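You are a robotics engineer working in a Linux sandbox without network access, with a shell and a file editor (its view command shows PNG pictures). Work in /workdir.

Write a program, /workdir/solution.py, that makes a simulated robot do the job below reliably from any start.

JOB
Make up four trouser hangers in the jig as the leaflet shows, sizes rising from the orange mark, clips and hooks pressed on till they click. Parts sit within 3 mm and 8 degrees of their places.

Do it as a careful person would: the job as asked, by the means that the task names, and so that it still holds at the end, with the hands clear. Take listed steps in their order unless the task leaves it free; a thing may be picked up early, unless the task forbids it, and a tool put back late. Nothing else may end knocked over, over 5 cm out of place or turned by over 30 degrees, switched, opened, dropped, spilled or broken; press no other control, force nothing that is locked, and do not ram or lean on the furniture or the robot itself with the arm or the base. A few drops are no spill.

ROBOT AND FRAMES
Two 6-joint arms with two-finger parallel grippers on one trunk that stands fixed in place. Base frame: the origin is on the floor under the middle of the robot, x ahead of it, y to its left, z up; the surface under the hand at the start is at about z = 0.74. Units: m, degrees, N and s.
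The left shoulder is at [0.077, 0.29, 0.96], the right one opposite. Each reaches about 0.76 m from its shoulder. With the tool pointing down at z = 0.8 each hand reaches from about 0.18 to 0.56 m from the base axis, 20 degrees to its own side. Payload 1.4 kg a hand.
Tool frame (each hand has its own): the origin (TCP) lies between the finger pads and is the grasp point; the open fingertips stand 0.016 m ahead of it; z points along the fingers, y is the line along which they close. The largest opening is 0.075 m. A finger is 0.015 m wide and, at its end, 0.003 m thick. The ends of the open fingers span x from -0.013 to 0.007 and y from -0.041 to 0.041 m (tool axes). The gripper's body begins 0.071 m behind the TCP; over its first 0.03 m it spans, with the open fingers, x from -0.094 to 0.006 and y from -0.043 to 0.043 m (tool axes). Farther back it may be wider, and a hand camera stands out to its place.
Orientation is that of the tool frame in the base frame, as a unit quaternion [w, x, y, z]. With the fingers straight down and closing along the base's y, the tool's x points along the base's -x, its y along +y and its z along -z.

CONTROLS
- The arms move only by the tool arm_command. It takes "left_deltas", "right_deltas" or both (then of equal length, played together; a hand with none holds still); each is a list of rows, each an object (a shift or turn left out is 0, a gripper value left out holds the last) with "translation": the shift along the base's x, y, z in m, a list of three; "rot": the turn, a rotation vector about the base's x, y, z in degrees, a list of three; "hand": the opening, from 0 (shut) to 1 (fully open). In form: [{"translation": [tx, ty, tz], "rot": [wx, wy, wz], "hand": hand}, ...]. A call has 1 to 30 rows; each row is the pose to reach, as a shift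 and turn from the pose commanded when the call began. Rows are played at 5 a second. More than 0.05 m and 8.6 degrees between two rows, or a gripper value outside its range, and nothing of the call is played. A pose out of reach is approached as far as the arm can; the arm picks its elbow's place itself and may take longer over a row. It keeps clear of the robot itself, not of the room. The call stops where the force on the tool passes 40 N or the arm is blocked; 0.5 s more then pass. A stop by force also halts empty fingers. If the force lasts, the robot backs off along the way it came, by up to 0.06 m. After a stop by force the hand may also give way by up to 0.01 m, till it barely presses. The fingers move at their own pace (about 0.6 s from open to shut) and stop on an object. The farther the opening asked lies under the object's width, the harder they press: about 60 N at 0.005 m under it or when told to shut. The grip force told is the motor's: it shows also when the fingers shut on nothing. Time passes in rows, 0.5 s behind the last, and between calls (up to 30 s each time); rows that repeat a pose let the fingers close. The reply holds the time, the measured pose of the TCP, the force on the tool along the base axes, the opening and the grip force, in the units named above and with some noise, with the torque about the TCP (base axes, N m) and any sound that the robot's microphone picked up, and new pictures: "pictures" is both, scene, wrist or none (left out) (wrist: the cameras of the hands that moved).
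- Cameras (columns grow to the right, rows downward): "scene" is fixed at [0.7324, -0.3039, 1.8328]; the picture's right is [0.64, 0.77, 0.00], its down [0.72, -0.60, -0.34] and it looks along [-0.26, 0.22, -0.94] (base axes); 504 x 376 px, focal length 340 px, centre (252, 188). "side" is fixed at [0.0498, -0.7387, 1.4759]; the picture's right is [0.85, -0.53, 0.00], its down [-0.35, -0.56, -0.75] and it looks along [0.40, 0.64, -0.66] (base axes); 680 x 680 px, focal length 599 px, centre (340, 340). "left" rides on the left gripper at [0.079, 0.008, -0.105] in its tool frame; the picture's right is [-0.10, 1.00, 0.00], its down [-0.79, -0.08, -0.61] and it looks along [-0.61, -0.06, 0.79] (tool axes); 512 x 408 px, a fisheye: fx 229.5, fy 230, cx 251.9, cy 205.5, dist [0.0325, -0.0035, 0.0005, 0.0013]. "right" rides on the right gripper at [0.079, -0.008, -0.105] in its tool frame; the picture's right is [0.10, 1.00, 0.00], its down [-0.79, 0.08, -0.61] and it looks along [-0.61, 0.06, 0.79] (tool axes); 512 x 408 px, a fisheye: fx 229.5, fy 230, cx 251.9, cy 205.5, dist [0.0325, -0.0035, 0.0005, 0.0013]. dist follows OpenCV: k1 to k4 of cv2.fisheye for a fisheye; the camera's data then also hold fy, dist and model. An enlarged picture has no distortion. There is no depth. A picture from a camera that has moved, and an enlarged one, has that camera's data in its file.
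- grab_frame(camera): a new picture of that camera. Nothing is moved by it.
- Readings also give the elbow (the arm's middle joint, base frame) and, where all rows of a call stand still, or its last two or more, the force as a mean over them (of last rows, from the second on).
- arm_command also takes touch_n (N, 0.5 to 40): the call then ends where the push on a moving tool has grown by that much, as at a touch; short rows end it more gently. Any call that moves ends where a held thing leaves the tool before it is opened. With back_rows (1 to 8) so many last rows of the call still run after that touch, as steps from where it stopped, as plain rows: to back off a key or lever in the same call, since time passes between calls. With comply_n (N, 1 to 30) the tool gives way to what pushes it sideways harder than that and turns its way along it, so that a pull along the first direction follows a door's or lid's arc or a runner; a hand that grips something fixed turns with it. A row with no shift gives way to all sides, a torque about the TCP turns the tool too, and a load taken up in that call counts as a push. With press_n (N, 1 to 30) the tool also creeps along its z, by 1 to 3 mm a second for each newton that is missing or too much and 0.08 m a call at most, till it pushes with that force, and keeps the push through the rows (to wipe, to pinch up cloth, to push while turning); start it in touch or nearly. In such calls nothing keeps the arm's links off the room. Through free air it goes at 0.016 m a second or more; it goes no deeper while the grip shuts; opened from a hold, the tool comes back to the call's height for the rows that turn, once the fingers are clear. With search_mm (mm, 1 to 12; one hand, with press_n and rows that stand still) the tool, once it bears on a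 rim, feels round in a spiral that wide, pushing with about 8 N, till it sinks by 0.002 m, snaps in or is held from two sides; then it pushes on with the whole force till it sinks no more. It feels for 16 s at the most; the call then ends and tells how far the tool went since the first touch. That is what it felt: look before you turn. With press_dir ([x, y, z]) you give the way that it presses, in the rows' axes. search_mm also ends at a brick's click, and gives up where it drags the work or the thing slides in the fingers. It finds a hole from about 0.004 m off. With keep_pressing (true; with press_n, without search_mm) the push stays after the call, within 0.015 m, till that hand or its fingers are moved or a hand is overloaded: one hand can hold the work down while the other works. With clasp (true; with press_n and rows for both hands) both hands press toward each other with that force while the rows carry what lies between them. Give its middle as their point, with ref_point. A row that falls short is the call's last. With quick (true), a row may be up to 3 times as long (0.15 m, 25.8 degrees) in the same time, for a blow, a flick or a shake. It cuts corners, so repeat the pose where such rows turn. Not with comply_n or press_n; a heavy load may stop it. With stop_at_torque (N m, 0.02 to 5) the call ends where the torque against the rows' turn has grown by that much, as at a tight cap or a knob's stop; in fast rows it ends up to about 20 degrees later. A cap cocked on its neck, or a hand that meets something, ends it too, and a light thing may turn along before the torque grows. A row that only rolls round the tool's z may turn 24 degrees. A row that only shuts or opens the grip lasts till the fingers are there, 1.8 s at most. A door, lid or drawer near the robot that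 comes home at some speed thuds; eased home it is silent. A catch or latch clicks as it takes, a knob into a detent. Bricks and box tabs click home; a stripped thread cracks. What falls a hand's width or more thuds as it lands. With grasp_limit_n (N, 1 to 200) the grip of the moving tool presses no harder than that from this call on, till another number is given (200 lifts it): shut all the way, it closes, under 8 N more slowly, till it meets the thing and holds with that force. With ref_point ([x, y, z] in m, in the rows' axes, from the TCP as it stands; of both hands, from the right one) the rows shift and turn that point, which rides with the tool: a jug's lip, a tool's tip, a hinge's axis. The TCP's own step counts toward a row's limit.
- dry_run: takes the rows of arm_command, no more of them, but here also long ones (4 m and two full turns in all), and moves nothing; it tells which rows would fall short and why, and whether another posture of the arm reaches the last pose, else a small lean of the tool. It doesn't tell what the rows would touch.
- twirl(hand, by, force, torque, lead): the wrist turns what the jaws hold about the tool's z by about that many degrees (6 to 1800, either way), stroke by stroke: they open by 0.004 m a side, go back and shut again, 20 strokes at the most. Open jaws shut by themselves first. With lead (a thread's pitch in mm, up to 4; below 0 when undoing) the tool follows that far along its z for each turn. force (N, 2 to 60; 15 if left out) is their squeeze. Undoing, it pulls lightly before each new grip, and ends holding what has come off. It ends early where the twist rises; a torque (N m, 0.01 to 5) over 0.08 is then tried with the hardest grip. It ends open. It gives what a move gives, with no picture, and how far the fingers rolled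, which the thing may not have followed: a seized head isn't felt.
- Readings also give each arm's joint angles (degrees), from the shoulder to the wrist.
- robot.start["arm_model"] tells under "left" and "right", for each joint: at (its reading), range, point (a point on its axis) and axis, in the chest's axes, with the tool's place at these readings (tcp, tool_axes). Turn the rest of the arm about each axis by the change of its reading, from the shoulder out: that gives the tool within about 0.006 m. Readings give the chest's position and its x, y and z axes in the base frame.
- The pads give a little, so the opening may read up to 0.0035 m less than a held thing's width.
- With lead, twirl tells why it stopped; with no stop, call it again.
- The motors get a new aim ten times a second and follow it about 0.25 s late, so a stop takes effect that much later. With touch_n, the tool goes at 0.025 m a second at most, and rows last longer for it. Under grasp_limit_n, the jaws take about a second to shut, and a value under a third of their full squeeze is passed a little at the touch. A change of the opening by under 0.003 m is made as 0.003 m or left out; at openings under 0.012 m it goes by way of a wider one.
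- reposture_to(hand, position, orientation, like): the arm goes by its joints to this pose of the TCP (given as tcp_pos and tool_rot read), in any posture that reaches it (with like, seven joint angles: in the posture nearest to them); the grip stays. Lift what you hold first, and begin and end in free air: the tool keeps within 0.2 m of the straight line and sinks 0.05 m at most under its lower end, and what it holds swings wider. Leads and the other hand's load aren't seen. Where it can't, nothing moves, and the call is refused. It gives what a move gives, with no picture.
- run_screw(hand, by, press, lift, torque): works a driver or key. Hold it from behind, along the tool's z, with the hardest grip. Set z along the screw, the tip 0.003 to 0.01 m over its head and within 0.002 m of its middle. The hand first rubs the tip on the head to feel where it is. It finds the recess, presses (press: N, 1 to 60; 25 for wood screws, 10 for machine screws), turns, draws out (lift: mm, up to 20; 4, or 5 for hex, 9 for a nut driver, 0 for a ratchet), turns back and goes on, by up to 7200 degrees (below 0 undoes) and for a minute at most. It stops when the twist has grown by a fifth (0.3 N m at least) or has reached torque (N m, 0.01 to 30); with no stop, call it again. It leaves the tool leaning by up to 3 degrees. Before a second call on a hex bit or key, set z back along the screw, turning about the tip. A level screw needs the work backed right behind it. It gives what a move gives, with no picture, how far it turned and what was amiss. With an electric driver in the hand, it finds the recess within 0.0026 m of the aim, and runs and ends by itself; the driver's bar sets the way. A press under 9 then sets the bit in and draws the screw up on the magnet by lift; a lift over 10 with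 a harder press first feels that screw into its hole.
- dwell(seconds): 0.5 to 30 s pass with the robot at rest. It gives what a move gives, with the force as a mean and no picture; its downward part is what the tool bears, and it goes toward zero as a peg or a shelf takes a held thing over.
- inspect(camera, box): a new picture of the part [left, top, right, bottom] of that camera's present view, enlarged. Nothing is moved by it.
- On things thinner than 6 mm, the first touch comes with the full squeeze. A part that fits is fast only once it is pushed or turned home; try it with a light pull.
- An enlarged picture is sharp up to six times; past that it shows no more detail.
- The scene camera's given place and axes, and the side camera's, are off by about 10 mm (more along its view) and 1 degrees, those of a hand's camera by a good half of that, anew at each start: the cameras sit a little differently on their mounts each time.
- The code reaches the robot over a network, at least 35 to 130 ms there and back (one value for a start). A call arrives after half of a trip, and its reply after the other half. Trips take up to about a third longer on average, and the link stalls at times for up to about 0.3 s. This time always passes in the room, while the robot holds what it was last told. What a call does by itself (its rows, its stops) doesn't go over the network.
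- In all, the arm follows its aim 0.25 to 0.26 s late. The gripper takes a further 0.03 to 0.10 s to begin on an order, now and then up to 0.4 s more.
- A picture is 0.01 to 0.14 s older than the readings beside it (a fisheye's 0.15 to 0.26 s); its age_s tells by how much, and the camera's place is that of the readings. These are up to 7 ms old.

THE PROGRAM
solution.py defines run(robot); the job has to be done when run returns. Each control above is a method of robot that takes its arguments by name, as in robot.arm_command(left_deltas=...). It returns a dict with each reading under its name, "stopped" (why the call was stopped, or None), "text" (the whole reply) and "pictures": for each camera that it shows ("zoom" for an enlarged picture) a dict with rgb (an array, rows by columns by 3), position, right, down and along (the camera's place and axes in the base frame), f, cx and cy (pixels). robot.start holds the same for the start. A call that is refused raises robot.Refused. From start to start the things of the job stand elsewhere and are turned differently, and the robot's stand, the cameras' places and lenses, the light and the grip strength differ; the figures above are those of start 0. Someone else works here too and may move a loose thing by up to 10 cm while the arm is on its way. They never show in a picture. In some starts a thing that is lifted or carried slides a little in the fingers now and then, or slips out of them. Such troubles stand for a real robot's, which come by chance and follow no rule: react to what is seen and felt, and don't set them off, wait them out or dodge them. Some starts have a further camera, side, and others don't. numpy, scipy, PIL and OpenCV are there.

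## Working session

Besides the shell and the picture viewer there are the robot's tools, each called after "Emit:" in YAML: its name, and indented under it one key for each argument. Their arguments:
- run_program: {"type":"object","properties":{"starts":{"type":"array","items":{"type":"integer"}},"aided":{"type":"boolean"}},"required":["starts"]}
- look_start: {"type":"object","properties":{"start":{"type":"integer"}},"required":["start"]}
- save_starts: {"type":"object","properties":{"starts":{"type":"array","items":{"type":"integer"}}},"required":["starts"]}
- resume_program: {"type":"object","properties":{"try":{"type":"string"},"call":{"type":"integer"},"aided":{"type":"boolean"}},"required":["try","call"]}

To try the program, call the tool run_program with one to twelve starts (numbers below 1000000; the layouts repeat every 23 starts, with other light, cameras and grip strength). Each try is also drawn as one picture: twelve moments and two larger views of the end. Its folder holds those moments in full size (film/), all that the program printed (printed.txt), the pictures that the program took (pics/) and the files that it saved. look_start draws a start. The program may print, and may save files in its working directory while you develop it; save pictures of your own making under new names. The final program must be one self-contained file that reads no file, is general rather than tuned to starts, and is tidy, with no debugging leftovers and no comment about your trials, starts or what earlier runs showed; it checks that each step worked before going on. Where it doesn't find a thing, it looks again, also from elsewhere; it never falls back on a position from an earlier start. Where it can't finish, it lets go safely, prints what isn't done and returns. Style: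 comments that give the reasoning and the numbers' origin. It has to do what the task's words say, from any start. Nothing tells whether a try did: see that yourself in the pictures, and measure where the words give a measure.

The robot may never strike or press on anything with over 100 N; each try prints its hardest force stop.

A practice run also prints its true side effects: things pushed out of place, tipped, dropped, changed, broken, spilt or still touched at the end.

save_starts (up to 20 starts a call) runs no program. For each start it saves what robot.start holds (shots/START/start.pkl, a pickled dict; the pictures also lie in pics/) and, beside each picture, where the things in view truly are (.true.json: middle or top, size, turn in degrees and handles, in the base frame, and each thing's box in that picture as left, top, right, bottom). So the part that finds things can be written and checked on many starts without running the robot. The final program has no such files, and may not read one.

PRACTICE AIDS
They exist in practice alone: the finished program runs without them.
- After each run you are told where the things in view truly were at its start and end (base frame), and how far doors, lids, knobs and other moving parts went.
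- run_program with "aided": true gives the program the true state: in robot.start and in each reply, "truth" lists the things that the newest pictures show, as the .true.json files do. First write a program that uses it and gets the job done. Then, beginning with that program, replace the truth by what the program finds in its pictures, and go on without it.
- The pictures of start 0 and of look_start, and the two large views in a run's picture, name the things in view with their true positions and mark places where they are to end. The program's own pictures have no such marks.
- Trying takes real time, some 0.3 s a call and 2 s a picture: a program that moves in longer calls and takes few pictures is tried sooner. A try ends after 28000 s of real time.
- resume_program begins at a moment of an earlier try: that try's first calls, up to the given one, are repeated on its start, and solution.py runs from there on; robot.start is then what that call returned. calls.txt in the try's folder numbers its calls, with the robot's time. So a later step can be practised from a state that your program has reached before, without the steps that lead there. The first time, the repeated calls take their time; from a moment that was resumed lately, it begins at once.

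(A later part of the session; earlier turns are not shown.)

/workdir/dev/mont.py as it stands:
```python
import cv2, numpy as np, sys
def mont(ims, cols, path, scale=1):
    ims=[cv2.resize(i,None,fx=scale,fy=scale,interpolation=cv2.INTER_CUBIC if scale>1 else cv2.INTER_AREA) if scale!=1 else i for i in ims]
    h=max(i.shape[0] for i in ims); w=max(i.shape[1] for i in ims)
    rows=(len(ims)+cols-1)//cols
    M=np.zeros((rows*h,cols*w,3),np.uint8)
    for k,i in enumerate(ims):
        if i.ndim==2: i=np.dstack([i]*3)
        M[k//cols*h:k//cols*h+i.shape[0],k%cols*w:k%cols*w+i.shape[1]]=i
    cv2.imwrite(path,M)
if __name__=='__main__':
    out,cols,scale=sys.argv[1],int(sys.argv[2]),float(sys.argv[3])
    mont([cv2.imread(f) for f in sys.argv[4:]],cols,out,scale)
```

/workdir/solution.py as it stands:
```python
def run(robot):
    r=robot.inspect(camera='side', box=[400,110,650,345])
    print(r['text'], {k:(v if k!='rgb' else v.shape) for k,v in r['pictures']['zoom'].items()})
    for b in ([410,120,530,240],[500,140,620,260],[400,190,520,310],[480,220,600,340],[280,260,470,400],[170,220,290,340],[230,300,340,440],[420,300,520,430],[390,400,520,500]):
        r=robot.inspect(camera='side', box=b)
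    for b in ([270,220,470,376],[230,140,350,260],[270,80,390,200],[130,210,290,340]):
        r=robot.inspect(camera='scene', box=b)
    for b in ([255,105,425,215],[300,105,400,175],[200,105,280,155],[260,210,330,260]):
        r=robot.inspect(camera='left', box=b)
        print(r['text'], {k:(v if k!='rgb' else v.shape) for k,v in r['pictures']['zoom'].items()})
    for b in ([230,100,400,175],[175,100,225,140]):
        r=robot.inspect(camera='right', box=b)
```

```bash
cd /workdir; mkdir -p src exp; cat > src/kin.py <<'E'
import math
import numpy as np
import cv2
from scipy.spatial.transform import Rotation

def rot(v):
    return cv2.Rodrigues(np.asarray(v, float))[0]
def rotvec(R):
    return Rotation.from_matrix(R).as_rotvec()
def rx(a):
    c, s = math.cos(a), math.sin(a)
    return np.array([[1, 0, 0], [0, c, -s], [0, s, c]])
def ry(a):
    c, s = math.cos(a), math.sin(a)
    return np.array([[c, 0, s], [0, 1, 0], [-s, 0, c]])
def rz(a):
    c, s = math.cos(a), math.sin(a)
    return np.array([[c, -s, 0], [s, c, 0], [0, 0, 1]])
def pose(R=None, p=(0, 0, 0)):
    T = np.eye(4)
    if R is not None:
        T[:3, :3] = R
    T[:3, 3] = p
    return T
def inv(T):
    return pose(T[:3, :3].T, -T[:3, :3].T @ T[:3, 3])
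def apply(T, P):
    return np.asarray(P) @ T[:3, :3].T + T[:3, 3]
DEG = math.pi / 180
BASE = {'left': np.array([0.06, 0.3, 0.96]), 'right': np.array([0.06, -0.3, 0.96])}
LOW = np.array([-140, -88, 2, -88, -88, -118]) * DEG
HIGH = np.array([140, 118, 175, 88, 88, 118]) * DEG
def joints_of(side, a):
    s = -1 if side == 'left' else 1
    return np.array([s * a[0], a[1], a[3], a[4], s * (a[5] - 90), s * a[6]]) * DEG
def chain(side, q):
    R1 = rz(q[0]); p2 = BASE[side] + R1 @ [0.02, 0, 0]
    p3 = p2 + R1 @ ry(q[1]) @ [0, 0, 0.264]
    p4 = p3 + R1 @ ry(q[1] + q[2]) @ [-0.06, 0, 0.245]
    R4 = R1 @ ry(q[1] + q[2] + q[3])
    p5 = p4 + R4 @ [0, 0, 0.074]
    R = R4 @ rx(q[4]) @ rz(q[5])
    return (np.array([BASE[side], p2, p3, p4, p5, p5]),
            np.array([R1[:, 2], R1[:, 1], R1[:, 1], R1[:, 1], R4[:, 0], R[:, 2]]),
            pose(R, p5 + R @ [0.044, 0, 0.1663]))
def fk(side, q):
    return chain(side, q)[2]
def ik(side, T):
    w = T[:3, 3] - T[:3, :3] @ [0.044, 0, 0.1663] - BASE[side]
    head = math.atan2(w[1], w[0])
    M = rz(-head) @ T[:3, :3]
    a = math.asin(max(-1, min(1, -M[1, 2])))
    pitch = math.atan2(M[0, 2], M[2, 2]) % (2 * math.pi)
    b = math.atan2(M[1, 0], M[1, 1])
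    r = math.hypot(w[0], w[1]) - 0.02 - 0.074 * math.sin(pitch)
    z = w[2] - 0.074 * math.cos(pitch)
    l1, l2 = 0.264, math.hypot(0.06, 0.245)
    c = (r * r + z * z - l1 * l1 - l2 * l2) / (2 * l1 * l2)
    if abs(c) > 1:
        return None
    e = math.acos(c)
    q1 = math.atan2(r, z) - math.atan2(l2 * math.sin(e), l1 + l2 * c)
    q2 = e + math.atan2(0.06, 0.245)
    q = np.array([head, q1, q2, pitch - q1 - q2, a, b])
    return q if np.all(q > LOW) and np.all(q < HIGH) else None
DOWN = np.diag([-1.0, 1, -1])
E
cat > exp/base.py <<'E'
import pickle, time
class X:
    def __init__(s, robot):
        s.robot=robot; s.r=robot.start; s.log=[]
    def T(s, side):
        w,x,y,z=s.r[side+'_tool_rot']
        return pose(Rotation.from_quat([x,y,z,w]).as_matrix(), s.r[side+'_tcp_pos'])
    def q(s, side): return joints_of(side, s.r[side+'_joint angles'])
    def take(s, r, tag=''):
        s.r={**s.r, **r}
        s.log.append({**{k:v for k,v in s.r.items() if k not in('pictures','arm_model')},'pictures':r.get('pictures'),'tag':tag})
        return r
    def rows(s, side, rows, tag='', **k):
        return s.take(s.robot.arm_command(**{side+'_deltas':rows}, **k), tag)
    def go(s, side, T, hand=None, tag='', **k):
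        q1=ik(side,T)
        if q1 is None: print('no ik',tag,T[:3,3]); return None
        q0=s.q(side); T0=s.T(side)
        for n in range(1,200):
            Ts=[T0]+[fk(side,q0+(q1-q0)*(i+1)/n) for i in range(n)]
            if all(np.linalg.norm(b[:3,3]-a[:3,3])<.04 and np.linalg.norm(rotvec(b[:3,:3]@a[:3,:3].T))<8*DEG for a,b in zip(Ts,Ts[1:])): break
        rows=[{'translation':(t[:3,3]-T0[:3,3]).tolist(),'rot':(rotvec(t[:3,:3]@T0[:3,:3].T)/DEG).tolist(),**({} if hand is None else {'hand':hand})} for t in Ts[1:]]
        if len(rows)>28:
            s.rows(side,rows[:28]); return s.go(side,T,hand,tag,**k)
        return s.rows(side,rows+rows[-1:]*2,tag,**k)
    def zoom(s,cam,box,tag=''):
        r=s.take(s.robot.inspect(camera=cam,box=[int(b) for b in box]),tag); s.log[-1]['cam']=cam; s.log[-1]['box']=box; return r
    def save(s): pickle.dump(s.log,open('log.pkl','wb'))
E
cat > exp/e1.py <<'E'
def run(robot):
    x=X(robot); t0=time.time()
    np.set_printoptions(precision=4,suppress=True,linewidth=160)
    r=x.go('right',pose(rz(-.9)@DOWN,[.22,-.55,.98]))
    print(r['text']); print(list(r.keys()))
    r=x.go('left',pose(rz(.9)@DOWN,[.22,.55,.98]))
    x.zoom('scene',[230,140,350,260],'jig'); x.zoom('side',[280,260,470,400],'jig')
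    J=np.array([.52,0,.76])
    for i,(p,yaw,tilt,roll) in enumerate([((.56,0,.95),0,0,0),((.6,.02,.9),0,-20,0),((.52,-.05,.95),-90,0,0),((.5,.06,.92),60,0,0),((.48,-.05,.92),-130,0,0),((.58,.0,.9),-30,-35,0),((.5,.0,.88),0,0,0),((.5,0,.95),0,-20,20),((.52,0,.95),-20,-20,-20)]):
        T=pose(rz(yaw*DEG)@ry(tilt*DEG)@rx(roll*DEG)@DOWN,p)
        if x.go('left',T,tag='view',pictures='wrist') is None: continue
        M=x.T('left')
        print(i,'err',M[:3,3]-T[:3,3],rotvec(M[:3,:3]@T[:3,:3].T)/DEG,'fk',fk('left',x.q('left'))[:3,3]-M[:3,3],x.r['left_wrist_force'],x.r['stopped'],x.r['time_s'],time.time()-t0)
        r=x.zoom('left',[102,0,402,300],'view'); print(r['text'],{k:v for k,v in r['pictures']['zoom'].items() if k in('f','cx','cy')})
    x.go('left',pose(DOWN,[.42,.55,.85]))
    for h in (1,.6,.3,0):
        x.rows('left',[{'hand':h}]*3,'fing',pictures='wrist'); print(x.r['left_finger_gap'],x.r['left_grip_force'])
        x.zoom('left',[150,140,370,360],'fing')
    x.zoom('left',[220,160,305,245],'fing')
    for box in ([0,0,512,408],[50,0,450,400],[0,0,100,100],[200,150,330,200],[-50,-50,200,200]):
        try:
            r=x.zoom('left',box,'box'); print(box,r['text'],{k:(v if k!='rgb' else v.shape) for k,v in r['pictures']['zoom'].items()})
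        except robot.Refused as e: print(box,e)
    x.go('left',pose(DOWN,[.42,.05,.93]),hand=.5)
    x.zoom('side',[200,60,440,300],'grip')
    x.go('left',pose(rz(-1.57)@DOWN,[.42,.05,.93]),hand=.5)
    x.zoom('side',[200,60,440,300],'grip')
    print(time.time()-t0)
    x.save()
E
cat src/kin.py exp/base.py exp/e1.py > solution.py
```

```text
(no output)
```

Emit:
run_program:
  starts: [0]
  aided: true

```text
start 0: the program ran to its end; ended at 30 s after 25 calls; force stops 0; side effects: none; picture: runs/004_start0/film.png
truly, at the start (base frame, m): hanger bar middle [0.385, 0.255, 0.768], turned -90.0 degrees; yellow size marker middle [0.651, -0.236, 0.757], turned 93.0 degrees; hanger bar middle [0.437, 0.255, 0.768], turned -90.0 degrees; green size marker middle [0.318, -0.187, 0.75], turned 100.0 degrees; hanger bar middle [0.489, 0.255, 0.768], turned -90.0 degrees; blue size marker middle [0.564, -0.311, 0.757], turned -67.0 degrees; hanger bar middle [0.348, 0.313, 0.768], turned 91.0 degrees; red size marker middle [0.679, -0.193, 0.757], turned -35.0 degrees; trouser clip middle [0.53, -0.216, 0.758], turned -116.0 degrees; trouser clip middle [0.651, -0.463, 0.757], turned -43.0 degrees; swivel hook middle [0.609, 0.203, 0.755], turned -144.0 degrees; trouser clip middle [0.331, -0.029, 0.755], turned 53.0 degrees; trouser clip middle [0.52, -0.341, 0.758], turned -49.0 degrees; swivel hook middle [0.349, 0.099, 0.755], turned -13.0 degrees; trouser clip middle [0.417, -0.46, 0.757], turned -170.0 degrees; trouser clip middle [0.439, -0.319, 0.758], turned 173.0 degrees
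truly, at the end (base frame, m): hanger bar middle [0.385, 0.255, 0.768], turned -90.0 degrees; yellow size marker middle [0.651, -0.236, 0.757], turned 93.0 degrees; hanger bar middle [0.437, 0.255, 0.768], turned -90.0 degrees; green size marker middle [0.318, -0.187, 0.75], turned 100.0 degrees; hanger bar middle [0.489, 0.255, 0.768], turned -90.0 degrees; blue size marker middle [0.564, -0.311, 0.757], turned -67.0 degrees; hanger bar middle [0.348, 0.313, 0.768], turned 91.0 degrees; red size marker middle [0.679, -0.193, 0.757], turned -35.0 degrees; trouser clip middle [0.53, -0.216, 0.758], turned -116.0 degrees; trouser clip middle [0.651, -0.463, 0.757], turned -43.0 degrees; swivel hook middle [0.609, 0.203, 0.755], turned -144.0 degrees; trouser clip middle [0.331, -0.029, 0.755], turned 53.0 degrees; trouser clip middle [0.52, -0.341, 0.758], turned -49.0 degrees; swivel hook middle [0.349, 0.099, 0.755], turned -13.0 degrees; trouser clip middle [0.417, -0.46, 0.757], turned -170.0 degrees; trouser clip middle [0.439, -0.319, 0.758], turned 173.0 degrees
[0.1089, -0.3741, 1.2151]
right joints allow a turn about the tool's z of: [130.0, -120.0]
chest position: [-0.0001, -0.0001, 0.9601]
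chest axes: [[1.0, 0.0, 0.0], [0.0, 1.0, 0.0], [0.0, 0.0, 1.0]]
['stopped', 'text', 'time_s', 'left_tcp_pos', 'left_tool_rot', 'left_wrist_force', 'left_mean force', 'left_wrist_torque', 'left_finger_gap', 'left_grip_force', 'left_joint angles', 'left_elbow', 'right_tcp_pos', 'right_tool_rot', 'right_wrist_force', 'right_mean force', 'right_wrist_torque', 'right_finger_gap', 'right_grip_force', 'right_joint angles', 'right_elbow', "right joints allow a turn about the tool's z of", 'chest position', 'chest axes', 'truth', 'pictures']
no ik view [0.56 0.   0.95]
no ik view [0.6  0.02 0.9 ]
no ik view [ 0.52 -0.05  0.95]
no ik view [0.5  0.06 0.92]
no ik view [ 0.48 -0.05  0.92]
5 err [-0.0075 -0.0012  0.0006] [ 0.0824  0.2483 -0.5062] fk [0.0002 0.0001 0.0004] [-1.2, 0.8, -0.5] None 12.8 9.812332391738892
1.04 times; it has an f, cx and cy of its own {'f': 237.9, 'cx': 255.6, 'cy': 370.9}
no ik view [0.5  0.   0.88]
no ik view [0.5  0.   0.95]
no ik view [0.52 0.   0.95]
0.075 0.1
0.045 0.0
0.023 0.1
0.0 46.1
[0, 0, 512, 408] 0.52 times; it has an f, cx and cy of its own {'position': array([0.3424, 0.5597, 0.9544]), 'right': array([0.0872, 0.9962, 0.0055]), 'down': array([ 0.7844, -0.0721,  0.6162]), 'along': array([ 0.6142, -0.0493, -0.7876]), 'f': 119.4, 'cx': 255.8, 'cy': 255.8, 'age_s': 0.222, 'rgb': (512, 512, 3)}
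[50, 0, 450, 400] 0.52 times; it has an f, cx and cy of its own {'position': array([0.3424, 0.5597, 0.9544]), 'right': array([0.0872, 0.9962, 0.0055]), 'down': array([ 0.7844, -0.0721,  0.6162]), 'along': array([ 0.6142, -0.0493, -0.7876]), 'f': 119.4, 'cx': 255.8, 'cy': 255.8, 'age_s': 0.215, 'rgb': (512, 512, 3)}
[0, 0, 100, 100] 1.42 times; it has an f, cx and cy of its own {'position': array([0.3424, 0.5597, 0.9544]), 'right': array([0.0872, 0.9962, 0.0055]), 'down': array([ 0.7844, -0.0721,  0.6162]), 'along': array([ 0.6142, -0.0493, -0.7876]), 'f': 326.2, 'cx': 699.4, 'cy': 699.4, 'age_s': 0.232, 'rgb': (512, 512, 3)}
[200, 150, 330, 200] 3.76 times; it has an f, cx and cy of its own {'position': array([0.3424, 0.5597, 0.9544]), 'right': array([0.0872, 0.9962, 0.0055]), 'down': array([ 0.7844, -0.0721,  0.6162]), 'along': array([ 0.6142, -0.0493, -0.7876]), 'f': 862.6, 'cx': 201.8, 'cy': 376.2, 'age_s': 0.238, 'rgb': (512, 512, 3)}
[-50, -50, 200, 200] -50 is not a number from 0 to 512
26.049636840820312
```

```bash
cd /workdir; ls runs/004_start0 runs/004_start0/pics/*.png | tr '\n' ' '; head -30 runs/004_start0/printed.txt; python3 - <<'E'
import pickle,sys
sys.path.insert(0,'dev')
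from mont import mont
L=pickle.load(open('runs/004_start0/log.pkl','rb'))
g=lambda t:[p['rgb'][...,::-1] for l in L if l['tag']==t and l['pictures'] for k,p in l['pictures'].items() if k=='zoom']
mont(g('fing')+g('view'),3,'view/a.png'); mont(g('grip'),2,'view/b.png')
E
```

```text
runs/004_start0/pics/000_left.png runs/004_start0/pics/000_right.png runs/004_start0/pics/000_scene.png runs/004_start0/pics/000_side.png runs/004_start0/pics/004_zoom.png runs/004_start0/pics/005_zoom.png runs/004_start0/pics/006_left.png runs/004_start0/pics/008_zoom.png runs/004_start0/pics/010_left.png runs/004_start0/pics/012_zoom.png runs/004_start0/pics/013_left.png runs/004_start0/pics/014_zoom.png runs/004_start0/pics/015_left.png runs/004_start0/pics/016_zoom.png runs/004_start0/pics/017_left.png runs/004_start0/pics/018_zoom.png runs/004_start0/pics/019_zoom.png runs/004_start0/pics/020_zoom.png runs/004_start0/pics/021_zoom.png runs/004_start0/pics/022_zoom.png runs/004_start0/pics/023_zoom.png runs/004_start0/pics/026_zoom.png runs/004_start0/pics/028_zoom.png  runs/004_start0: calls.txt film film.png log.pkl pics printed.txt solution.py time_s: 3.6
left_tcp_pos: [0.3016, 0.1427, 1.0044]
left_tool_rot: [-0.003, 0.002, 1.0, 0.003]
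left_wrist_force: [0.6, 0.3, 0.1]
left_mean force: [-0.34, 0.17, 0.16]
left_wrist_torque: [0.02, 0.0, 0.0]
left_finger_gap: 0.075
left_grip_force: 0.0
left_joint angles: [29.0, 12.5, 0.0, 85.2, 82.7, 90.2, 28.8]
left_elbow: [0.127, 0.263, 1.2181]
right_tcp_pos: [0.2206, -0.5506, 0.9804]
right_tool_rot: [0.001, 0.434, 0.901, -0.003]
right_wrist_force: [0.1, -0.1, -0.1]
right_mean force: [-0.09, -0.69, 0.0]
right_wrist_torque: [-0.01, 0.01, 0.0]
right_finger_gap: 0.075
right_grip_force: 0.1
right_joint angles: [-56.5, 15.0, 0.0, 87.4, 77.4, 90.2, -5.0]
right_elbow: [0.1089, -0.3741, 1.2151]
right joints allow a turn about the tool's z of: [130.0, -120.0]
chest position: [-0.0001, -0.0001, 0.9601]
chest axes: [[1.0, 0.0, 0.0], [0.0, 1.0, 0.0], [0.0, 0.0, 1.0]]
['stopped', 'text', 'time_s', 'left_tcp_pos', 'left_tool_rot', 'left_wrist_force', 'left_mean force', 'left_wrist_torque', 'left_finger_gap', 'left_grip_force', 'left_joint angles', 'left_elbow', 'right_tcp_pos', 'right_tool_rot', 'right_wrist_force', 'right_mean force', 'right_wrist_torque', 'right_finger_gap', 'right_grip_force', 'right_joint angles', 'right_elbow', "right joints allow a turn about the tool's z of", 'chest position', 'chest axes', 'truth', 'pictures']
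no ik view [0.56 0.   0.95]
no ik view [0.6  0.02 0.9 ]
no ik view [ 0.52 -0.05  0.95]
no ik view [0.5  0.06 0.92]
no ik view [ 0.48 -0.05  0.92]
5 err [-0.0075 -0.0012  0.0006] [ 0.0824  0.2483 -0.5062] fk [0.0002 0.0001 0.0004] [-1.2, 0.8, -0.5] None 12.8 9.812332391738892
1.04 times; it has an f, cx and cy of its own {'f': 237.9, 'cx': 255.6, 'cy': 370.9}
```

View /workdir/view/a.png

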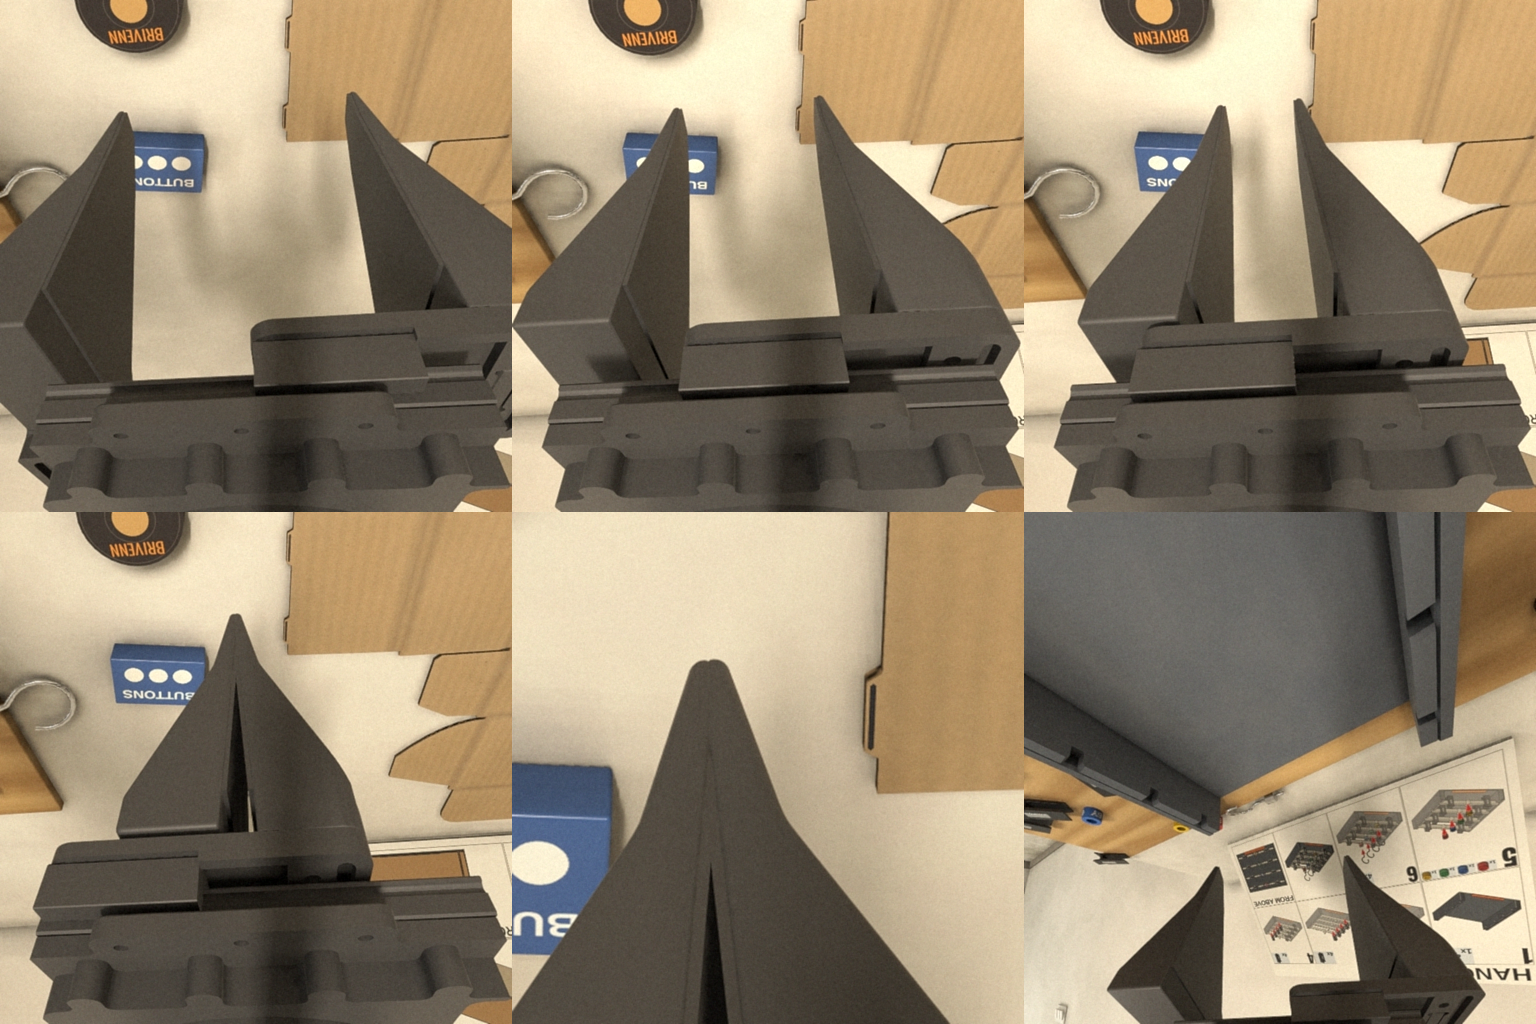

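View /workdir/view/b.png

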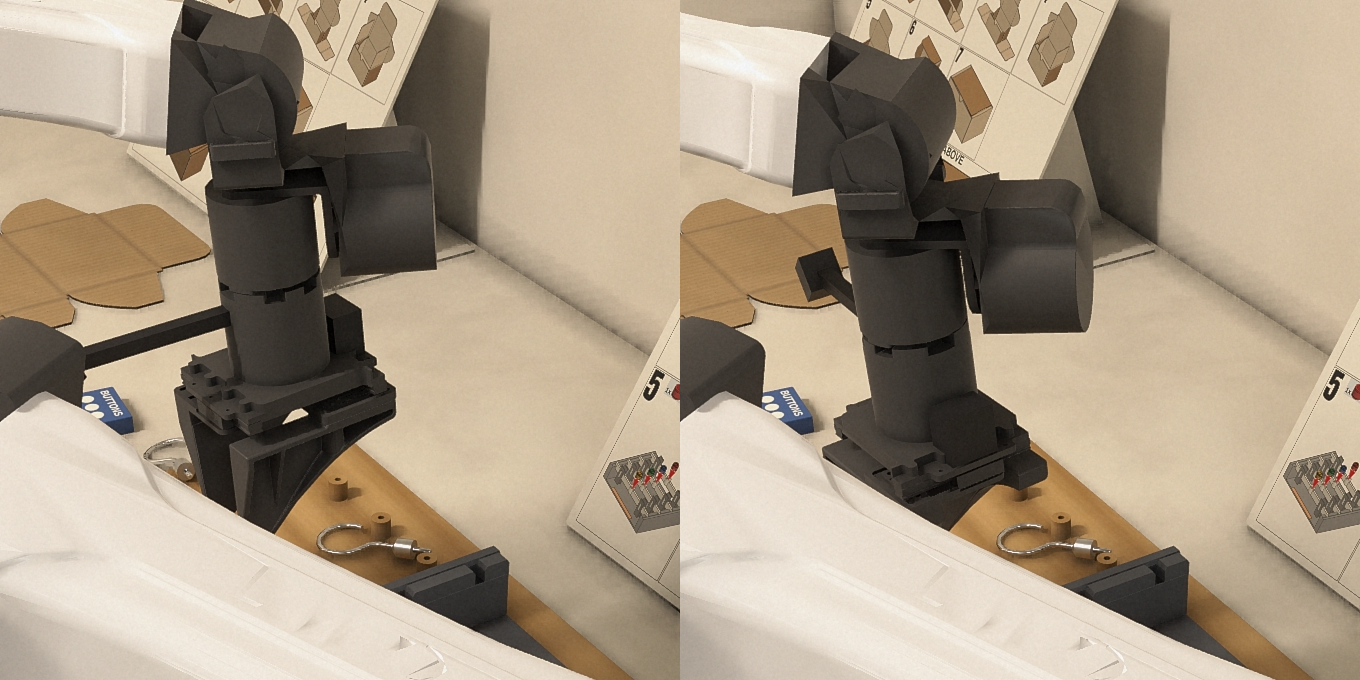

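```bash
cd /workdir; cat >> exp/base.py <<'E'
MOUNT={}
def campose(p):
    R=np.array([p['right'],p['down'],p['along']]).T
    u,_,v=np.linalg.svd(R); return pose(u@v,p['position'])
def pix(p,Tc,P):
    c=apply(inv(Tc),np.atleast_2d(P))
    if p.get('model')=='fisheye':
        r=np.hypot(c[:,0],c[:,1]); t=np.arctan2(r,c[:,2]); k=p['dist']
        d=t*(1+k[0]*t**2+k[1]*t**4+k[2]*t**6+k[3]*t**8)/np.maximum(r,1e-9)
        return np.c_[p['cx']+p['f']*d*c[:,0],p['cy']+p['fy']*d*c[:,1]]
    return np.c_[p['cx']+p['f']*c[:,0]/c[:,2],p['cy']+p['f']*c[:,1]/c[:,2]]
def mount(x,cam):
    st=x.robot.start; w,a,b,c=st[cam+'_tool_rot']
    return inv(pose(Rotation.from_quat([a,b,c,w]).as_matrix(), st[cam+'_tcp_pos']))@campose(st['pictures'][cam])
def look(x,cam,P,rad=0,tag=''):
    p=x.robot.start['pictures'][cam]
    Tc=x.T(cam)@mount(x,cam) if cam in('left','right') else campose(p)
    P=np.atleast_2d(P); P=np.vstack([P+rad*s*Tc[:3,k] for s in(-1,1) for k in(0,1)])
    u=pix(p,Tc,P); h,w=p['rgb'].shape[:2]
    lo=np.clip(u.min(0),0,[w-9,h-9]); hi=np.clip(u.max(0),lo+8,[w,h])
    return x.zoom(cam,[*lo,*hi],tag)
def park(x):
    x.go('right',pose(rz(-1.2)@DOWN,[.16,-.58,1.0])); x.go('left',pose(rz(1.2)@DOWN,[.16,.58,1.0]))
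def lowest(T):
    return apply(T,[[0,.04,.016],[0,-.04,.016],[-.1,.05,-.07],[-.1,-.05,-.07],[.1,0,-.1]])[:,2].min()
E
cat > exp/e2.py <<'E'
def run(robot):
    x=X(robot); t0=time.time()
    np.set_printoptions(precision=4,suppress=True,linewidth=160)
    park(x)
    J=np.array([.37,-.06,.77])
    look(x,'scene',J,.18,'jig'); look(x,'side',J,.18,'jig')
    look(x,'scene',J,.5,'board'); look(x,'side',J,.45,'board')
    rng=np.random.default_rng(1)
    C=np.array([[a,b,c] for a in(-.11,.11) for b in(-.135,.135) for c in(-.02,.03)])+J
    cam=robot.start['pictures']['scene']['position']
    for axis,sg in ((1,1),(0,1),(0,-1)):
        best=None
        for k in range(3000):
            p=np.array([.38,-.3,1.15])+rng.normal(0,.04,3); d=(cam-p); d/=np.linalg.norm(d)
            z=np.cross(d,rng.normal(size=3)); z/=np.linalg.norm(z)
            R=np.c_[np.cross(sg*d,z),sg*d,z] if axis==1 else np.c_[sg*d,np.cross(z,sg*d),z]
            T=pose(R,p+.05*z); q=ik('right',T)
            if q is not None and q[2]>.8 and abs(q[0])<.8 and (best is None or abs(q[3:]).max()<best[0]): best=(abs(q[3:]).max(),T)
        if best is None: print('none',axis,sg); continue
        for h in ((.3,) if axis==1 else (1,0)):
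            x.go('right',best[1],hand=h); x.rows('right',[{}]*3)
            T=x.T('right'); look(x,'scene',apply(T,[-.01,0,-.1]),.15,'grip')
        look(x,'scene',apply(T,[-.03,0,-.03]),.07,'grip')
    park(x)
    for side in ('right','left'):
        n=0; M=mount(x,side); p0=robot.start['pictures'][side]
        while n<22:
            T=pose(rot(rng.normal(0,.3,3)*[1,1,0])@rz(rng.uniform(-2.6,2.6))@DOWN,J+[rng.uniform(-.12,.15),rng.uniform(-.25,.25),rng.uniform(.12,.27)])
            q=ik(side,T)
            if q is None or q[2]<.7 or abs(q[3])>1.45 or abs(q[5])>1.95 or lowest(T)<.9: continue
            Tc=T@M
            if Tc[0,3]<.22 or chain(side,q)[0][4,0]<.22 or chain(side,q)[0][4,0]>.55: continue
            u=pix(p0,Tc,C)
            if u[:,1].min()<5 or u[:,1].mean()>165 or u[:,0].min()<70 or u[:,0].max()>440: continue
            n+=1
            x.go(side,T,tag='move'); Mm=x.T(side)
            print(side,n,'err',(Mm[:3,3]-T[:3,3])*1000,(x.q(side)-q)/DEG,x.r['stopped'])
            look(x,side,C,0.005,'view')
        park(x)
    print(time.time()-t0)
    x.save()
E
cat src/kin.py exp/base.py exp/e2.py > solution.py
```

```text
(no output)
```

Emit:
run_program:
  starts: [7,30]
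  aided: true

```text
start 7: the program ran to its end; ended at 179 s after 111 calls; force stops 0; side effects: none; picture: runs/005_start7/film.png
truly, at the start (base frame, m): hanger bar middle [0.235, 0.205, 0.768], turned -90.0 degrees; yellow size marker middle [0.468, -0.387, 0.757], turned -118.0 degrees; hanger bar middle [0.287, 0.205, 0.768], turned -90.0 degrees; green size marker middle [0.401, -0.275, 0.757], turned -13.0 degrees; hanger bar middle [0.339, 0.205, 0.768], turned -90.0 degrees; blue size marker middle [0.522, -0.361, 0.757], turned 99.0 degrees; hanger bar middle [0.391, 0.205, 0.768], turned -90.0 degrees; red size marker middle [0.196, -0.283, 0.757], turned 154.0 degrees; trouser clip middle [0.198, -0.052, 0.757], turned -82.0 degrees; trouser clip middle [0.181, -0.355, 0.755], turned -41.0 degrees; swivel hook middle [0.53, -0.011, 0.752], turned 41.0 degrees; trouser clip middle [0.54, -0.172, 0.755], turned -45.0 degrees; trouser clip middle [0.43, -0.488, 0.758], turned -59.0 degrees; swivel hook middle [0.538, 0.288, 0.749], turned -33.0 degrees; trouser clip middle [0.324, -0.493, 0.758], turned 54.0 degrees; trouser clip middle [0.547, -0.258, 0.749], turned 172.0 degrees
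truly, at the end (base frame, m): hanger bar middle [0.235, 0.205, 0.768], turned -90.0 degrees; yellow size marker middle [0.468, -0.387, 0.757], turned -118.0 degrees; hanger bar middle [0.287, 0.205, 0.768], turned -90.0 degrees; green size marker middle [0.401, -0.275, 0.757], turned -13.0 degrees; hanger bar middle [0.339, 0.205, 0.768], turned -90.0 degrees; blue size marker middle [0.522, -0.361, 0.757], turned 99.0 degrees; hanger bar middle [0.391, 0.205, 0.768], turned -90.0 degrees; red size marker middle [0.196, -0.283, 0.757], turned 154.0 degrees; trouser clip middle [0.198, -0.052, 0.757], turned -82.0 degrees; trouser clip middle [0.181, -0.355, 0.755], turned -41.0 degrees; swivel hook middle [0.53, -0.011, 0.752], turned 41.0 degrees; trouser clip middle [0.54, -0.172, 0.755], turned -45.0 degrees; trouser clip middle [0.43, -0.488, 0.758], turned -59.0 degrees; swivel hook middle [0.538, 0.288, 0.749], turned -33.0 degrees; trouser clip middle [0.324, -0.493, 0.758], turned 54.0 degrees; trouser clip middle [0.547, -0.258, 0.749], turned 172.0 degrees
 0.7387 -0.6119  1.1247] [ 0.0418  0.2992 -0.529   0.522   0.3657 -0.2316] None
right 19 err [ 1.4611  0.164  -0.8905] [ 0.1786 -0.3454  0.469  -0.7581  0.4712  0.4656] None
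right 20 err [-0.9913  0.1039  0.8632] [ 0.0741  0.1498 -0.4312  0.5229  0.2233  0.3224] None
right 21 err [-1.0007  1.0261 -0.8303] [ 0.2024  0.2451 -0.0843  0.1962 -0.0963  0.1037] None
right 22 err [ 1.5623 -1.9045 -0.5416] [-0.3282  0.2954 -0.3133  0.0575 -0.048  -0.6352] None
left 1 err [ 1.3127 -2.3274  1.7305] [-0.2157  0.2231 -0.7579  0.241   0.0521 -0.2758] None
left 2 err [-2.8386  0.3964 -2.8052] [-0.0034 -0.5275  1.089  -0.4607  0.065  -0.2306] None
left 3 err [1.2995 1.2449 1.2743] [ 0.3409 -0.2872  0.2705 -0.285   0.2809  0.0862] None
left 4 err [-0.1743 -0.4003 -0.8017] [-0.227   0.5028 -0.6427  0.6305 -0.312   0.3359] None
left 5 err [1.3999 0.2725 0.7351] [ 0.2393  0.1596 -0.3732  0.0963  0.0122 -0.3321] None
left 6 err [-1.2412 -0.8445 -1.5581] [-0.2992 -0.0672  0.3957 -0.1874  0.0081 -0.2099] None
left 7 err [-0.4429 -0.2858  2.1133] [-0.0125 -0.4265  0.0744  0.0074  0.161   0.305 ] None
left 8 err [ 1.9509  0.2019 -1.6361] [ 0.0428  0.3101 -0.1805 -0.2982 -0.3409 -0.2601] None
left 9 err [-2.1781  0.1117 -0.5516] [-0.0781 -0.4835  0.5629 -0.1667  0.0555  0.0185] None
left 10 err [-0.6251 -0.6952  0.7824] [-0.0392 -0.1318 -0.0124 -0.1182  0.2383 -0.2358] None
left 11 err [ 1.457   1.8632 -1.0121] [ 0.2582  0.1595 -0.067   0.0108 -0.1909  0.9311] None
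left 12 err [-1.5076  0.3095  0.479 ] [-0.015  -0.0301  0.0606  0.2882  0.1418 -0.4206] None
left 13 err [ 1.4595 -0.565  -0.686 ] [ 0.086   0.0928  0.018  -0.3681  0.1982  0.3663] None
left 14 err [-1.6697 -0.337   0.4773] [-0.3254 -0.2434  0.3523 -0.2504 -0.321  -0.5059] None
left 15 err [0.5967 0.8958 0.6399] [-0.0268  0.1941 -0.5554  0.5559 -0.2128  0.5802] None
left 16 err [ 0.9499 -2.1475 -1.7616] [ 0.0359  1.0274 -1.0041  0.4292  0.3137 -0.7653] None
left 17 err [0.2059 1.9741 2.1951] [ 0.0859 -0.6924  0.6644 -0.2039 -0.0874  0.6092] None
left 18 err [ 0.6224 -0.8503 -0.4039] [-0.208  -0.1307  0.3087 -0.7389 -0.1942 -0.4519] None
left 19 err [-0.3492 -0.76    0.4135] [ 0.0737 -0.1303  0.1691 -0.2158  0.3675  0.2102] None
left 20 err [-0.4069  1.3419  0.4838] [ 0.0933 -0.1192  0.0791  0.1486 -0.1529 -0.6085] None
left 21 err [ 0.3536  0.1082 -0.4324] [ 0.1909  0.0419  0.0317 -0.0553  0.3591  0.2237] None
left 22 err [ 0.3129 -1.0156 -0.2309] [-0.4061  0.0684 -0.0329 -0.1312 -0.2912  0.159 ] None
132.59239077568054

start 30: the program ran to its end; ended at 186 s after 118 calls; force stops 0; side effects: none; picture: runs/005_start30/film.png
truly, at the start (base frame, m): hanger bar middle [0.235, 0.205, 0.768], turned -90.0 degrees; yellow size marker middle [0.468, -0.387, 0.757], turned -118.0 degrees; hanger bar middle [0.287, 0.205, 0.768], turned -90.0 degrees; green size marker middle [0.401, -0.275, 0.757], turned -13.0 degrees; hanger bar middle [0.339, 0.205, 0.768], turned -90.0 degrees; blue size marker middle [0.522, -0.361, 0.757], turned 99.0 degrees; hanger bar middle [0.391, 0.205, 0.768], turned -90.0 degrees; red size marker middle [0.196, -0.283, 0.757], turned 154.0 degrees; trouser clip middle [0.198, -0.052, 0.757], turned -82.0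 degrees; trouser clip middle [0.181, -0.355, 0.755], turned -41.0 degrees; swivel hook middle [0.53, -0.011, 0.752], turned 41.0 degrees; trouser clip middle [0.54, -0.172, 0.755], turned -45.0 degrees; trouser clip middle [0.43, -0.488, 0.758], turned -59.0 degrees; swivel hook middle [0.538, 0.288, 0.749], turned -33.0 degrees; trouser clip middle [0.324, -0.493, 0.758], turned 54.0 degrees; trouser clip middle [0.547, -0.258, 0.749], turned 172.0 degrees
truly, at the end (base frame, m): hanger bar middle [0.235, 0.205, 0.768], turned -90.0 degrees; yellow size marker middle [0.468, -0.387, 0.757], turned -118.0 degrees; hanger bar middle [0.287, 0.205, 0.768], turned -90.0 degrees; green size marker middle [0.401, -0.275, 0.757], turned -13.0 degrees; hanger bar middle [0.339, 0.205, 0.768], turned -90.0 degrees; blue size marker middle [0.522, -0.361, 0.757], turned 99.0 degrees; hanger bar middle [0.391, 0.205, 0.768], turned -90.0 degrees; red size marker middle [0.196, -0.283, 0.757], turned 154.0 degrees; trouser clip middle [0.198, -0.052, 0.757], turned -82.0 degrees; trouser clip middle [0.181, -0.355, 0.755], turned -41.0 degrees; swivel hook middle [0.53, -0.011, 0.752], turned 41.0 degrees; trouser clip middle [0.54, -0.172, 0.755], turned -45.0 degrees; trouser clip middle [0.43, -0.488, 0.758], turned -59.0 degrees; swivel hook middle [0.538, 0.288, 0.749], turned -33.0 degrees; trouser clip middle [0.324, -0.493, 0.758], turned 54.0 degrees; trouser clip middle [0.547, -0.258, 0.749], turned 172.0 degrees
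r [ 0.9387 -0.0119 -0.6753] [ 0.0418  0.2992 -0.029  -0.078   0.2657 -0.0316] None
right 19 err [-0.1913  0.0039 -1.5368] [-0.0259 -0.0502  0.3688 -0.3771 -0.0767  0.5224] None
right 20 err [-1.2007  0.4261  2.7697] [ 0.0024 -0.1549 -0.4843  0.7962 -0.2963  0.0037] None
right 21 err [ 1.6623 -1.4045 -1.9416] [-0.1282  0.3954 -0.0133 -0.2425  0.352  -0.6352] None
right 22 err [-0.7185  0.6066 -0.2315] [ 0.2709 -0.1327  0.0875 -0.0811  0.38    0.8914] None
left 1 err [1.2127 3.5726 1.8305] [ 0.4843 -0.1769 -0.1579  0.241  -0.1479  0.7242] None
left 2 err [ 0.6614 -2.9036 -2.1052] [-0.5034  0.4725 -0.111  -0.2607 -0.335  -0.7306] None
left 3 err [-2.4005 -0.8551  2.0743] [-0.2591 -0.7872  0.8705 -0.485  -0.0191 -0.2138] None
left 4 err [ 1.1257  0.5997 -1.4017] [ 0.073   0.5028 -0.4427  0.2305 -0.012   0.4359] None
left 5 err [ 0.9999 -0.9275 -1.5649] [-0.0607 -0.1404  0.5268 -0.9037 -0.1878 -0.5321] None
left 6 err [-0.4412  0.7555 -0.1581] [ 0.3008  0.1328 -0.2043  0.4126  0.3081  0.0901] None
left 7 err [-0.8429 -0.0858  2.4133] [-0.0125 -0.4265 -0.0256  0.1074  0.361   0.405 ] None
left 8 err [0.2509 0.6019 0.9639] [-0.0572 -0.3899  0.4195 -0.4982 -0.4409 -0.4601] None
left 9 err [-0.7781  0.0117 -2.2516] [-0.0781 -0.2835  0.8629 -0.8667 -0.0445  0.0185] None
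left 10 err [ 0.4749 -0.6952  0.3824] [ 0.1608  0.0682 -0.2124 -0.0182  0.1383 -0.2358] None
left 11 err [0.157  0.6632 0.6879] [-0.0418  0.3595 -0.567   0.6108 -0.0909  0.6311] None
left 12 err [-0.0076  0.2095  1.679 ] [ 0.085  -0.0301 -0.2394  0.1882 -0.0582 -0.4206] None
left 13 err [-0.3405  0.435  -1.086 ] [ 0.186  -0.3072  0.618  -0.4681  0.2982  0.3663] None
left 14 err [-0.7697 -4.237  -1.2227] [-0.5254  0.6566 -0.4477 -0.2504 -0.421  -0.7059] None
left 15 err [0.4967 4.2958 1.8399] [ 0.4732 -0.0059 -0.3554  0.7559  0.0872  0.7802] None
left 16 err [ 0.3499 -1.0475 -2.3616] [ 0.0359  0.5274 -0.2041  0.0292  0.3137 -0.2653] None
left 17 err [0.5059 1.2741 0.6951] [ 0.0859 -0.5924  0.9644 -0.7039 -0.1874  0.2092] None
left 18 err [ 0.8224 -0.4503  0.6961] [-0.208   0.0693 -0.2913  0.0611 -0.3942  0.1481] None
left 19 err [-1.8492 -0.56    1.0135] [-0.2263 -0.8303  0.8691 -0.5158 -0.1325 -0.4898] None
left 20 err [-0.2069  0.1419 -2.3162] [ 0.0933  0.3808  0.0791 -0.0514  0.0471 -0.5085] None
left 21 err [ 1.0536 -0.1918  0.6676] [ 0.0909  0.0419 -0.1683 -0.0553  0.1591  0.3237] None
left 22 err [ 1.2129 -1.2156 -0.9309] [-0.4061  0.2684 -0.1329 -0.2312 -0.2912  0.159 ] None
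137.71605896949768
```

```bash
cd /workdir; ls runs; cat > dev/lg.py <<'E'
import pickle,sys,glob
from mont import mont
def load(n): return pickle.load(open(glob.glob(f'/workdir/runs/{int(n):03d}_*/log.pkl')[0],'rb'))
def pics(L,t): return [p['rgb'][...,::-1] for l in L if l['tag']==t and l['pictures'] for k,p in l['pictures'].items() if k=='zoom']
if __name__=='__main__':
    n,tag,cols,scale=sys.argv[1:5]; P=pics(load(n),tag)
    if len(sys.argv)>5: P=eval('P['+sys.argv[5]+']')
    mont(P,int(cols),'/workdir/view/a.png',float(scale))
E
python3 dev/lg.py 5 grip 4 1
```

```text
003_start0
004_start0
005_start30
005_start7
```

View /workdir/view/a.png

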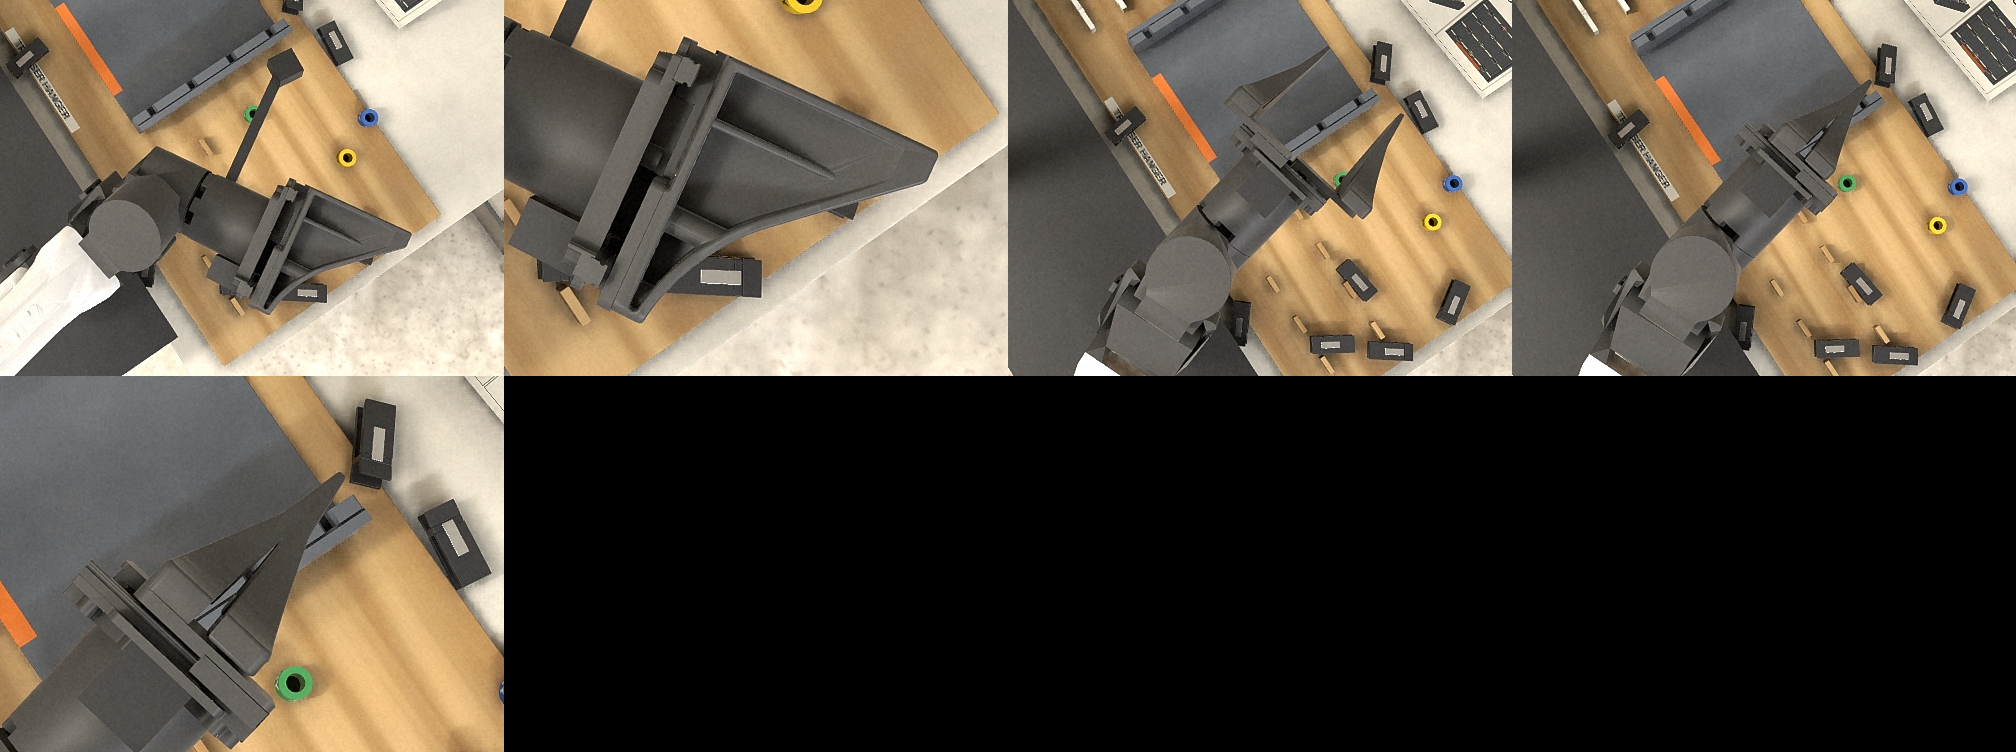

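```bash
cd /workdir; cat > dev/lg.py <<'E'
import pickle,sys,glob
sys.path.insert(0,'/workdir/dev')
from mont import mont
def load(n):
    n=str(n).split('_'); pat=f'/workdir/runs/{int(n[0]):03d}_'+('start'+n[1] if len(n)>1 else '*')
    return pickle.load(open(glob.glob(pat+'/log.pkl')[0],'rb'))
def pics(L,t): return [p['rgb'][...,::-1] for l in L if l['tag']==t and l['pictures'] for k,p in l['pictures'].items() if k=='zoom']
if __name__=='__main__':
    n,tag,cols,scale=sys.argv[1:5]; P=pics(load(n),tag)
    if len(sys.argv)>5: P=eval('P['+sys.argv[5]+']')
    mont(P,int(cols),'/workdir/view/a.png',float(scale))
E
cat > dev/pre.py <<'E'
import sys
sys.path.insert(0,'/workdir/dev')
from lg import *
exec(open('/workdir/src/kin.py').read()); exec(open('/workdir/exp/base.py').read())
np.set_printoptions(precision=4,suppress=True,linewidth=170)
def Tof(l,side):
    w,x,y,z=l[side+'_tool_rot']; return pose(Rotation.from_quat([x,y,z,w]).as_matrix(), l[side+'_tcp_pos'])
def rect(p,Tc,o,a,b,ra,rb,res,grid=10,gamma=.6):
    A,B=np.meshgrid(np.arange(ra[0],ra[1],res),np.arange(rb[0],rb[1],res))
    P=o+(A.reshape(-1,1)*a+B.reshape(-1,1)*b)/1000
    u=pix(p,Tc,P).astype(np.float32).reshape(*A.shape,2)-.5
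    im=cv2.remap(np.ascontiguousarray(p['rgb'][...,::-1]),u[...,0],u[...,1],cv2.INTER_CUBIC)
    im=(255*(im/255.)**gamma).astype(np.uint8); o=im.copy()
    if grid:
        for v in range(int(np.ceil(ra[0]/grid))*grid,int(ra[1]),grid):
            k=int((v-ra[0])/res); cv2.line(o,(k,0),(k,9999),(0,255,255) if v else (0,0,255),1)
        for v in range(int(np.ceil(rb[0]/grid))*grid,int(rb[1]),grid):
            k=int((v-rb[0])/res); cv2.line(o,(0,k),(9999,k),(0,255,255) if v else (0,0,255),1)
        im=cv2.addWeighted(im,.7,o,.3,0)
        for v in range(int(np.ceil(ra[0]/grid))*grid,int(ra[1]),grid): cv2.putText(im,str(v),(int((v-ra[0])/res)-8,10),0,.35,(0,0,255),1)
        for v in range(int(np.ceil(rb[0]/grid))*grid,int(rb[1]),grid): cv2.putText(im,str(v),(0,int((v-rb[0])/res)+3),0,.35,(0,0,255),1)
    return im
E
python3 - <<'E'
exec(open('dev/pre.py').read())
L=load('5_30'); G=[l for l in L if l['tag']=='grip']; print(len(G))
out=[]
for i,ax,ra,rb,res,g in((0,0,(-130,110),(-270,30),.45,20),(1,0,(-115,25),(-120,30),.22,10),(2,1,(-90,90),(-200,30),.35,20),(3,1,(-90,90),(-200,30),.35,20)):
    l=G[i];p=l['pictures']['zoom'];T=Tof(l,'right')
    out.append(rect(p,campose(p),T[:3,3],T[:3,ax],T[:3,2],ra,rb,res,g))
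mont(out,4,'view/a.png',.8)
mont(pics(load('5_7'),'jig')[1:]+pics(L,'jig')[1:],2,'view/b.png')
mont(pics(L,'view')[:8],4,'view/c.png',.9)
E
```

```text
8
```

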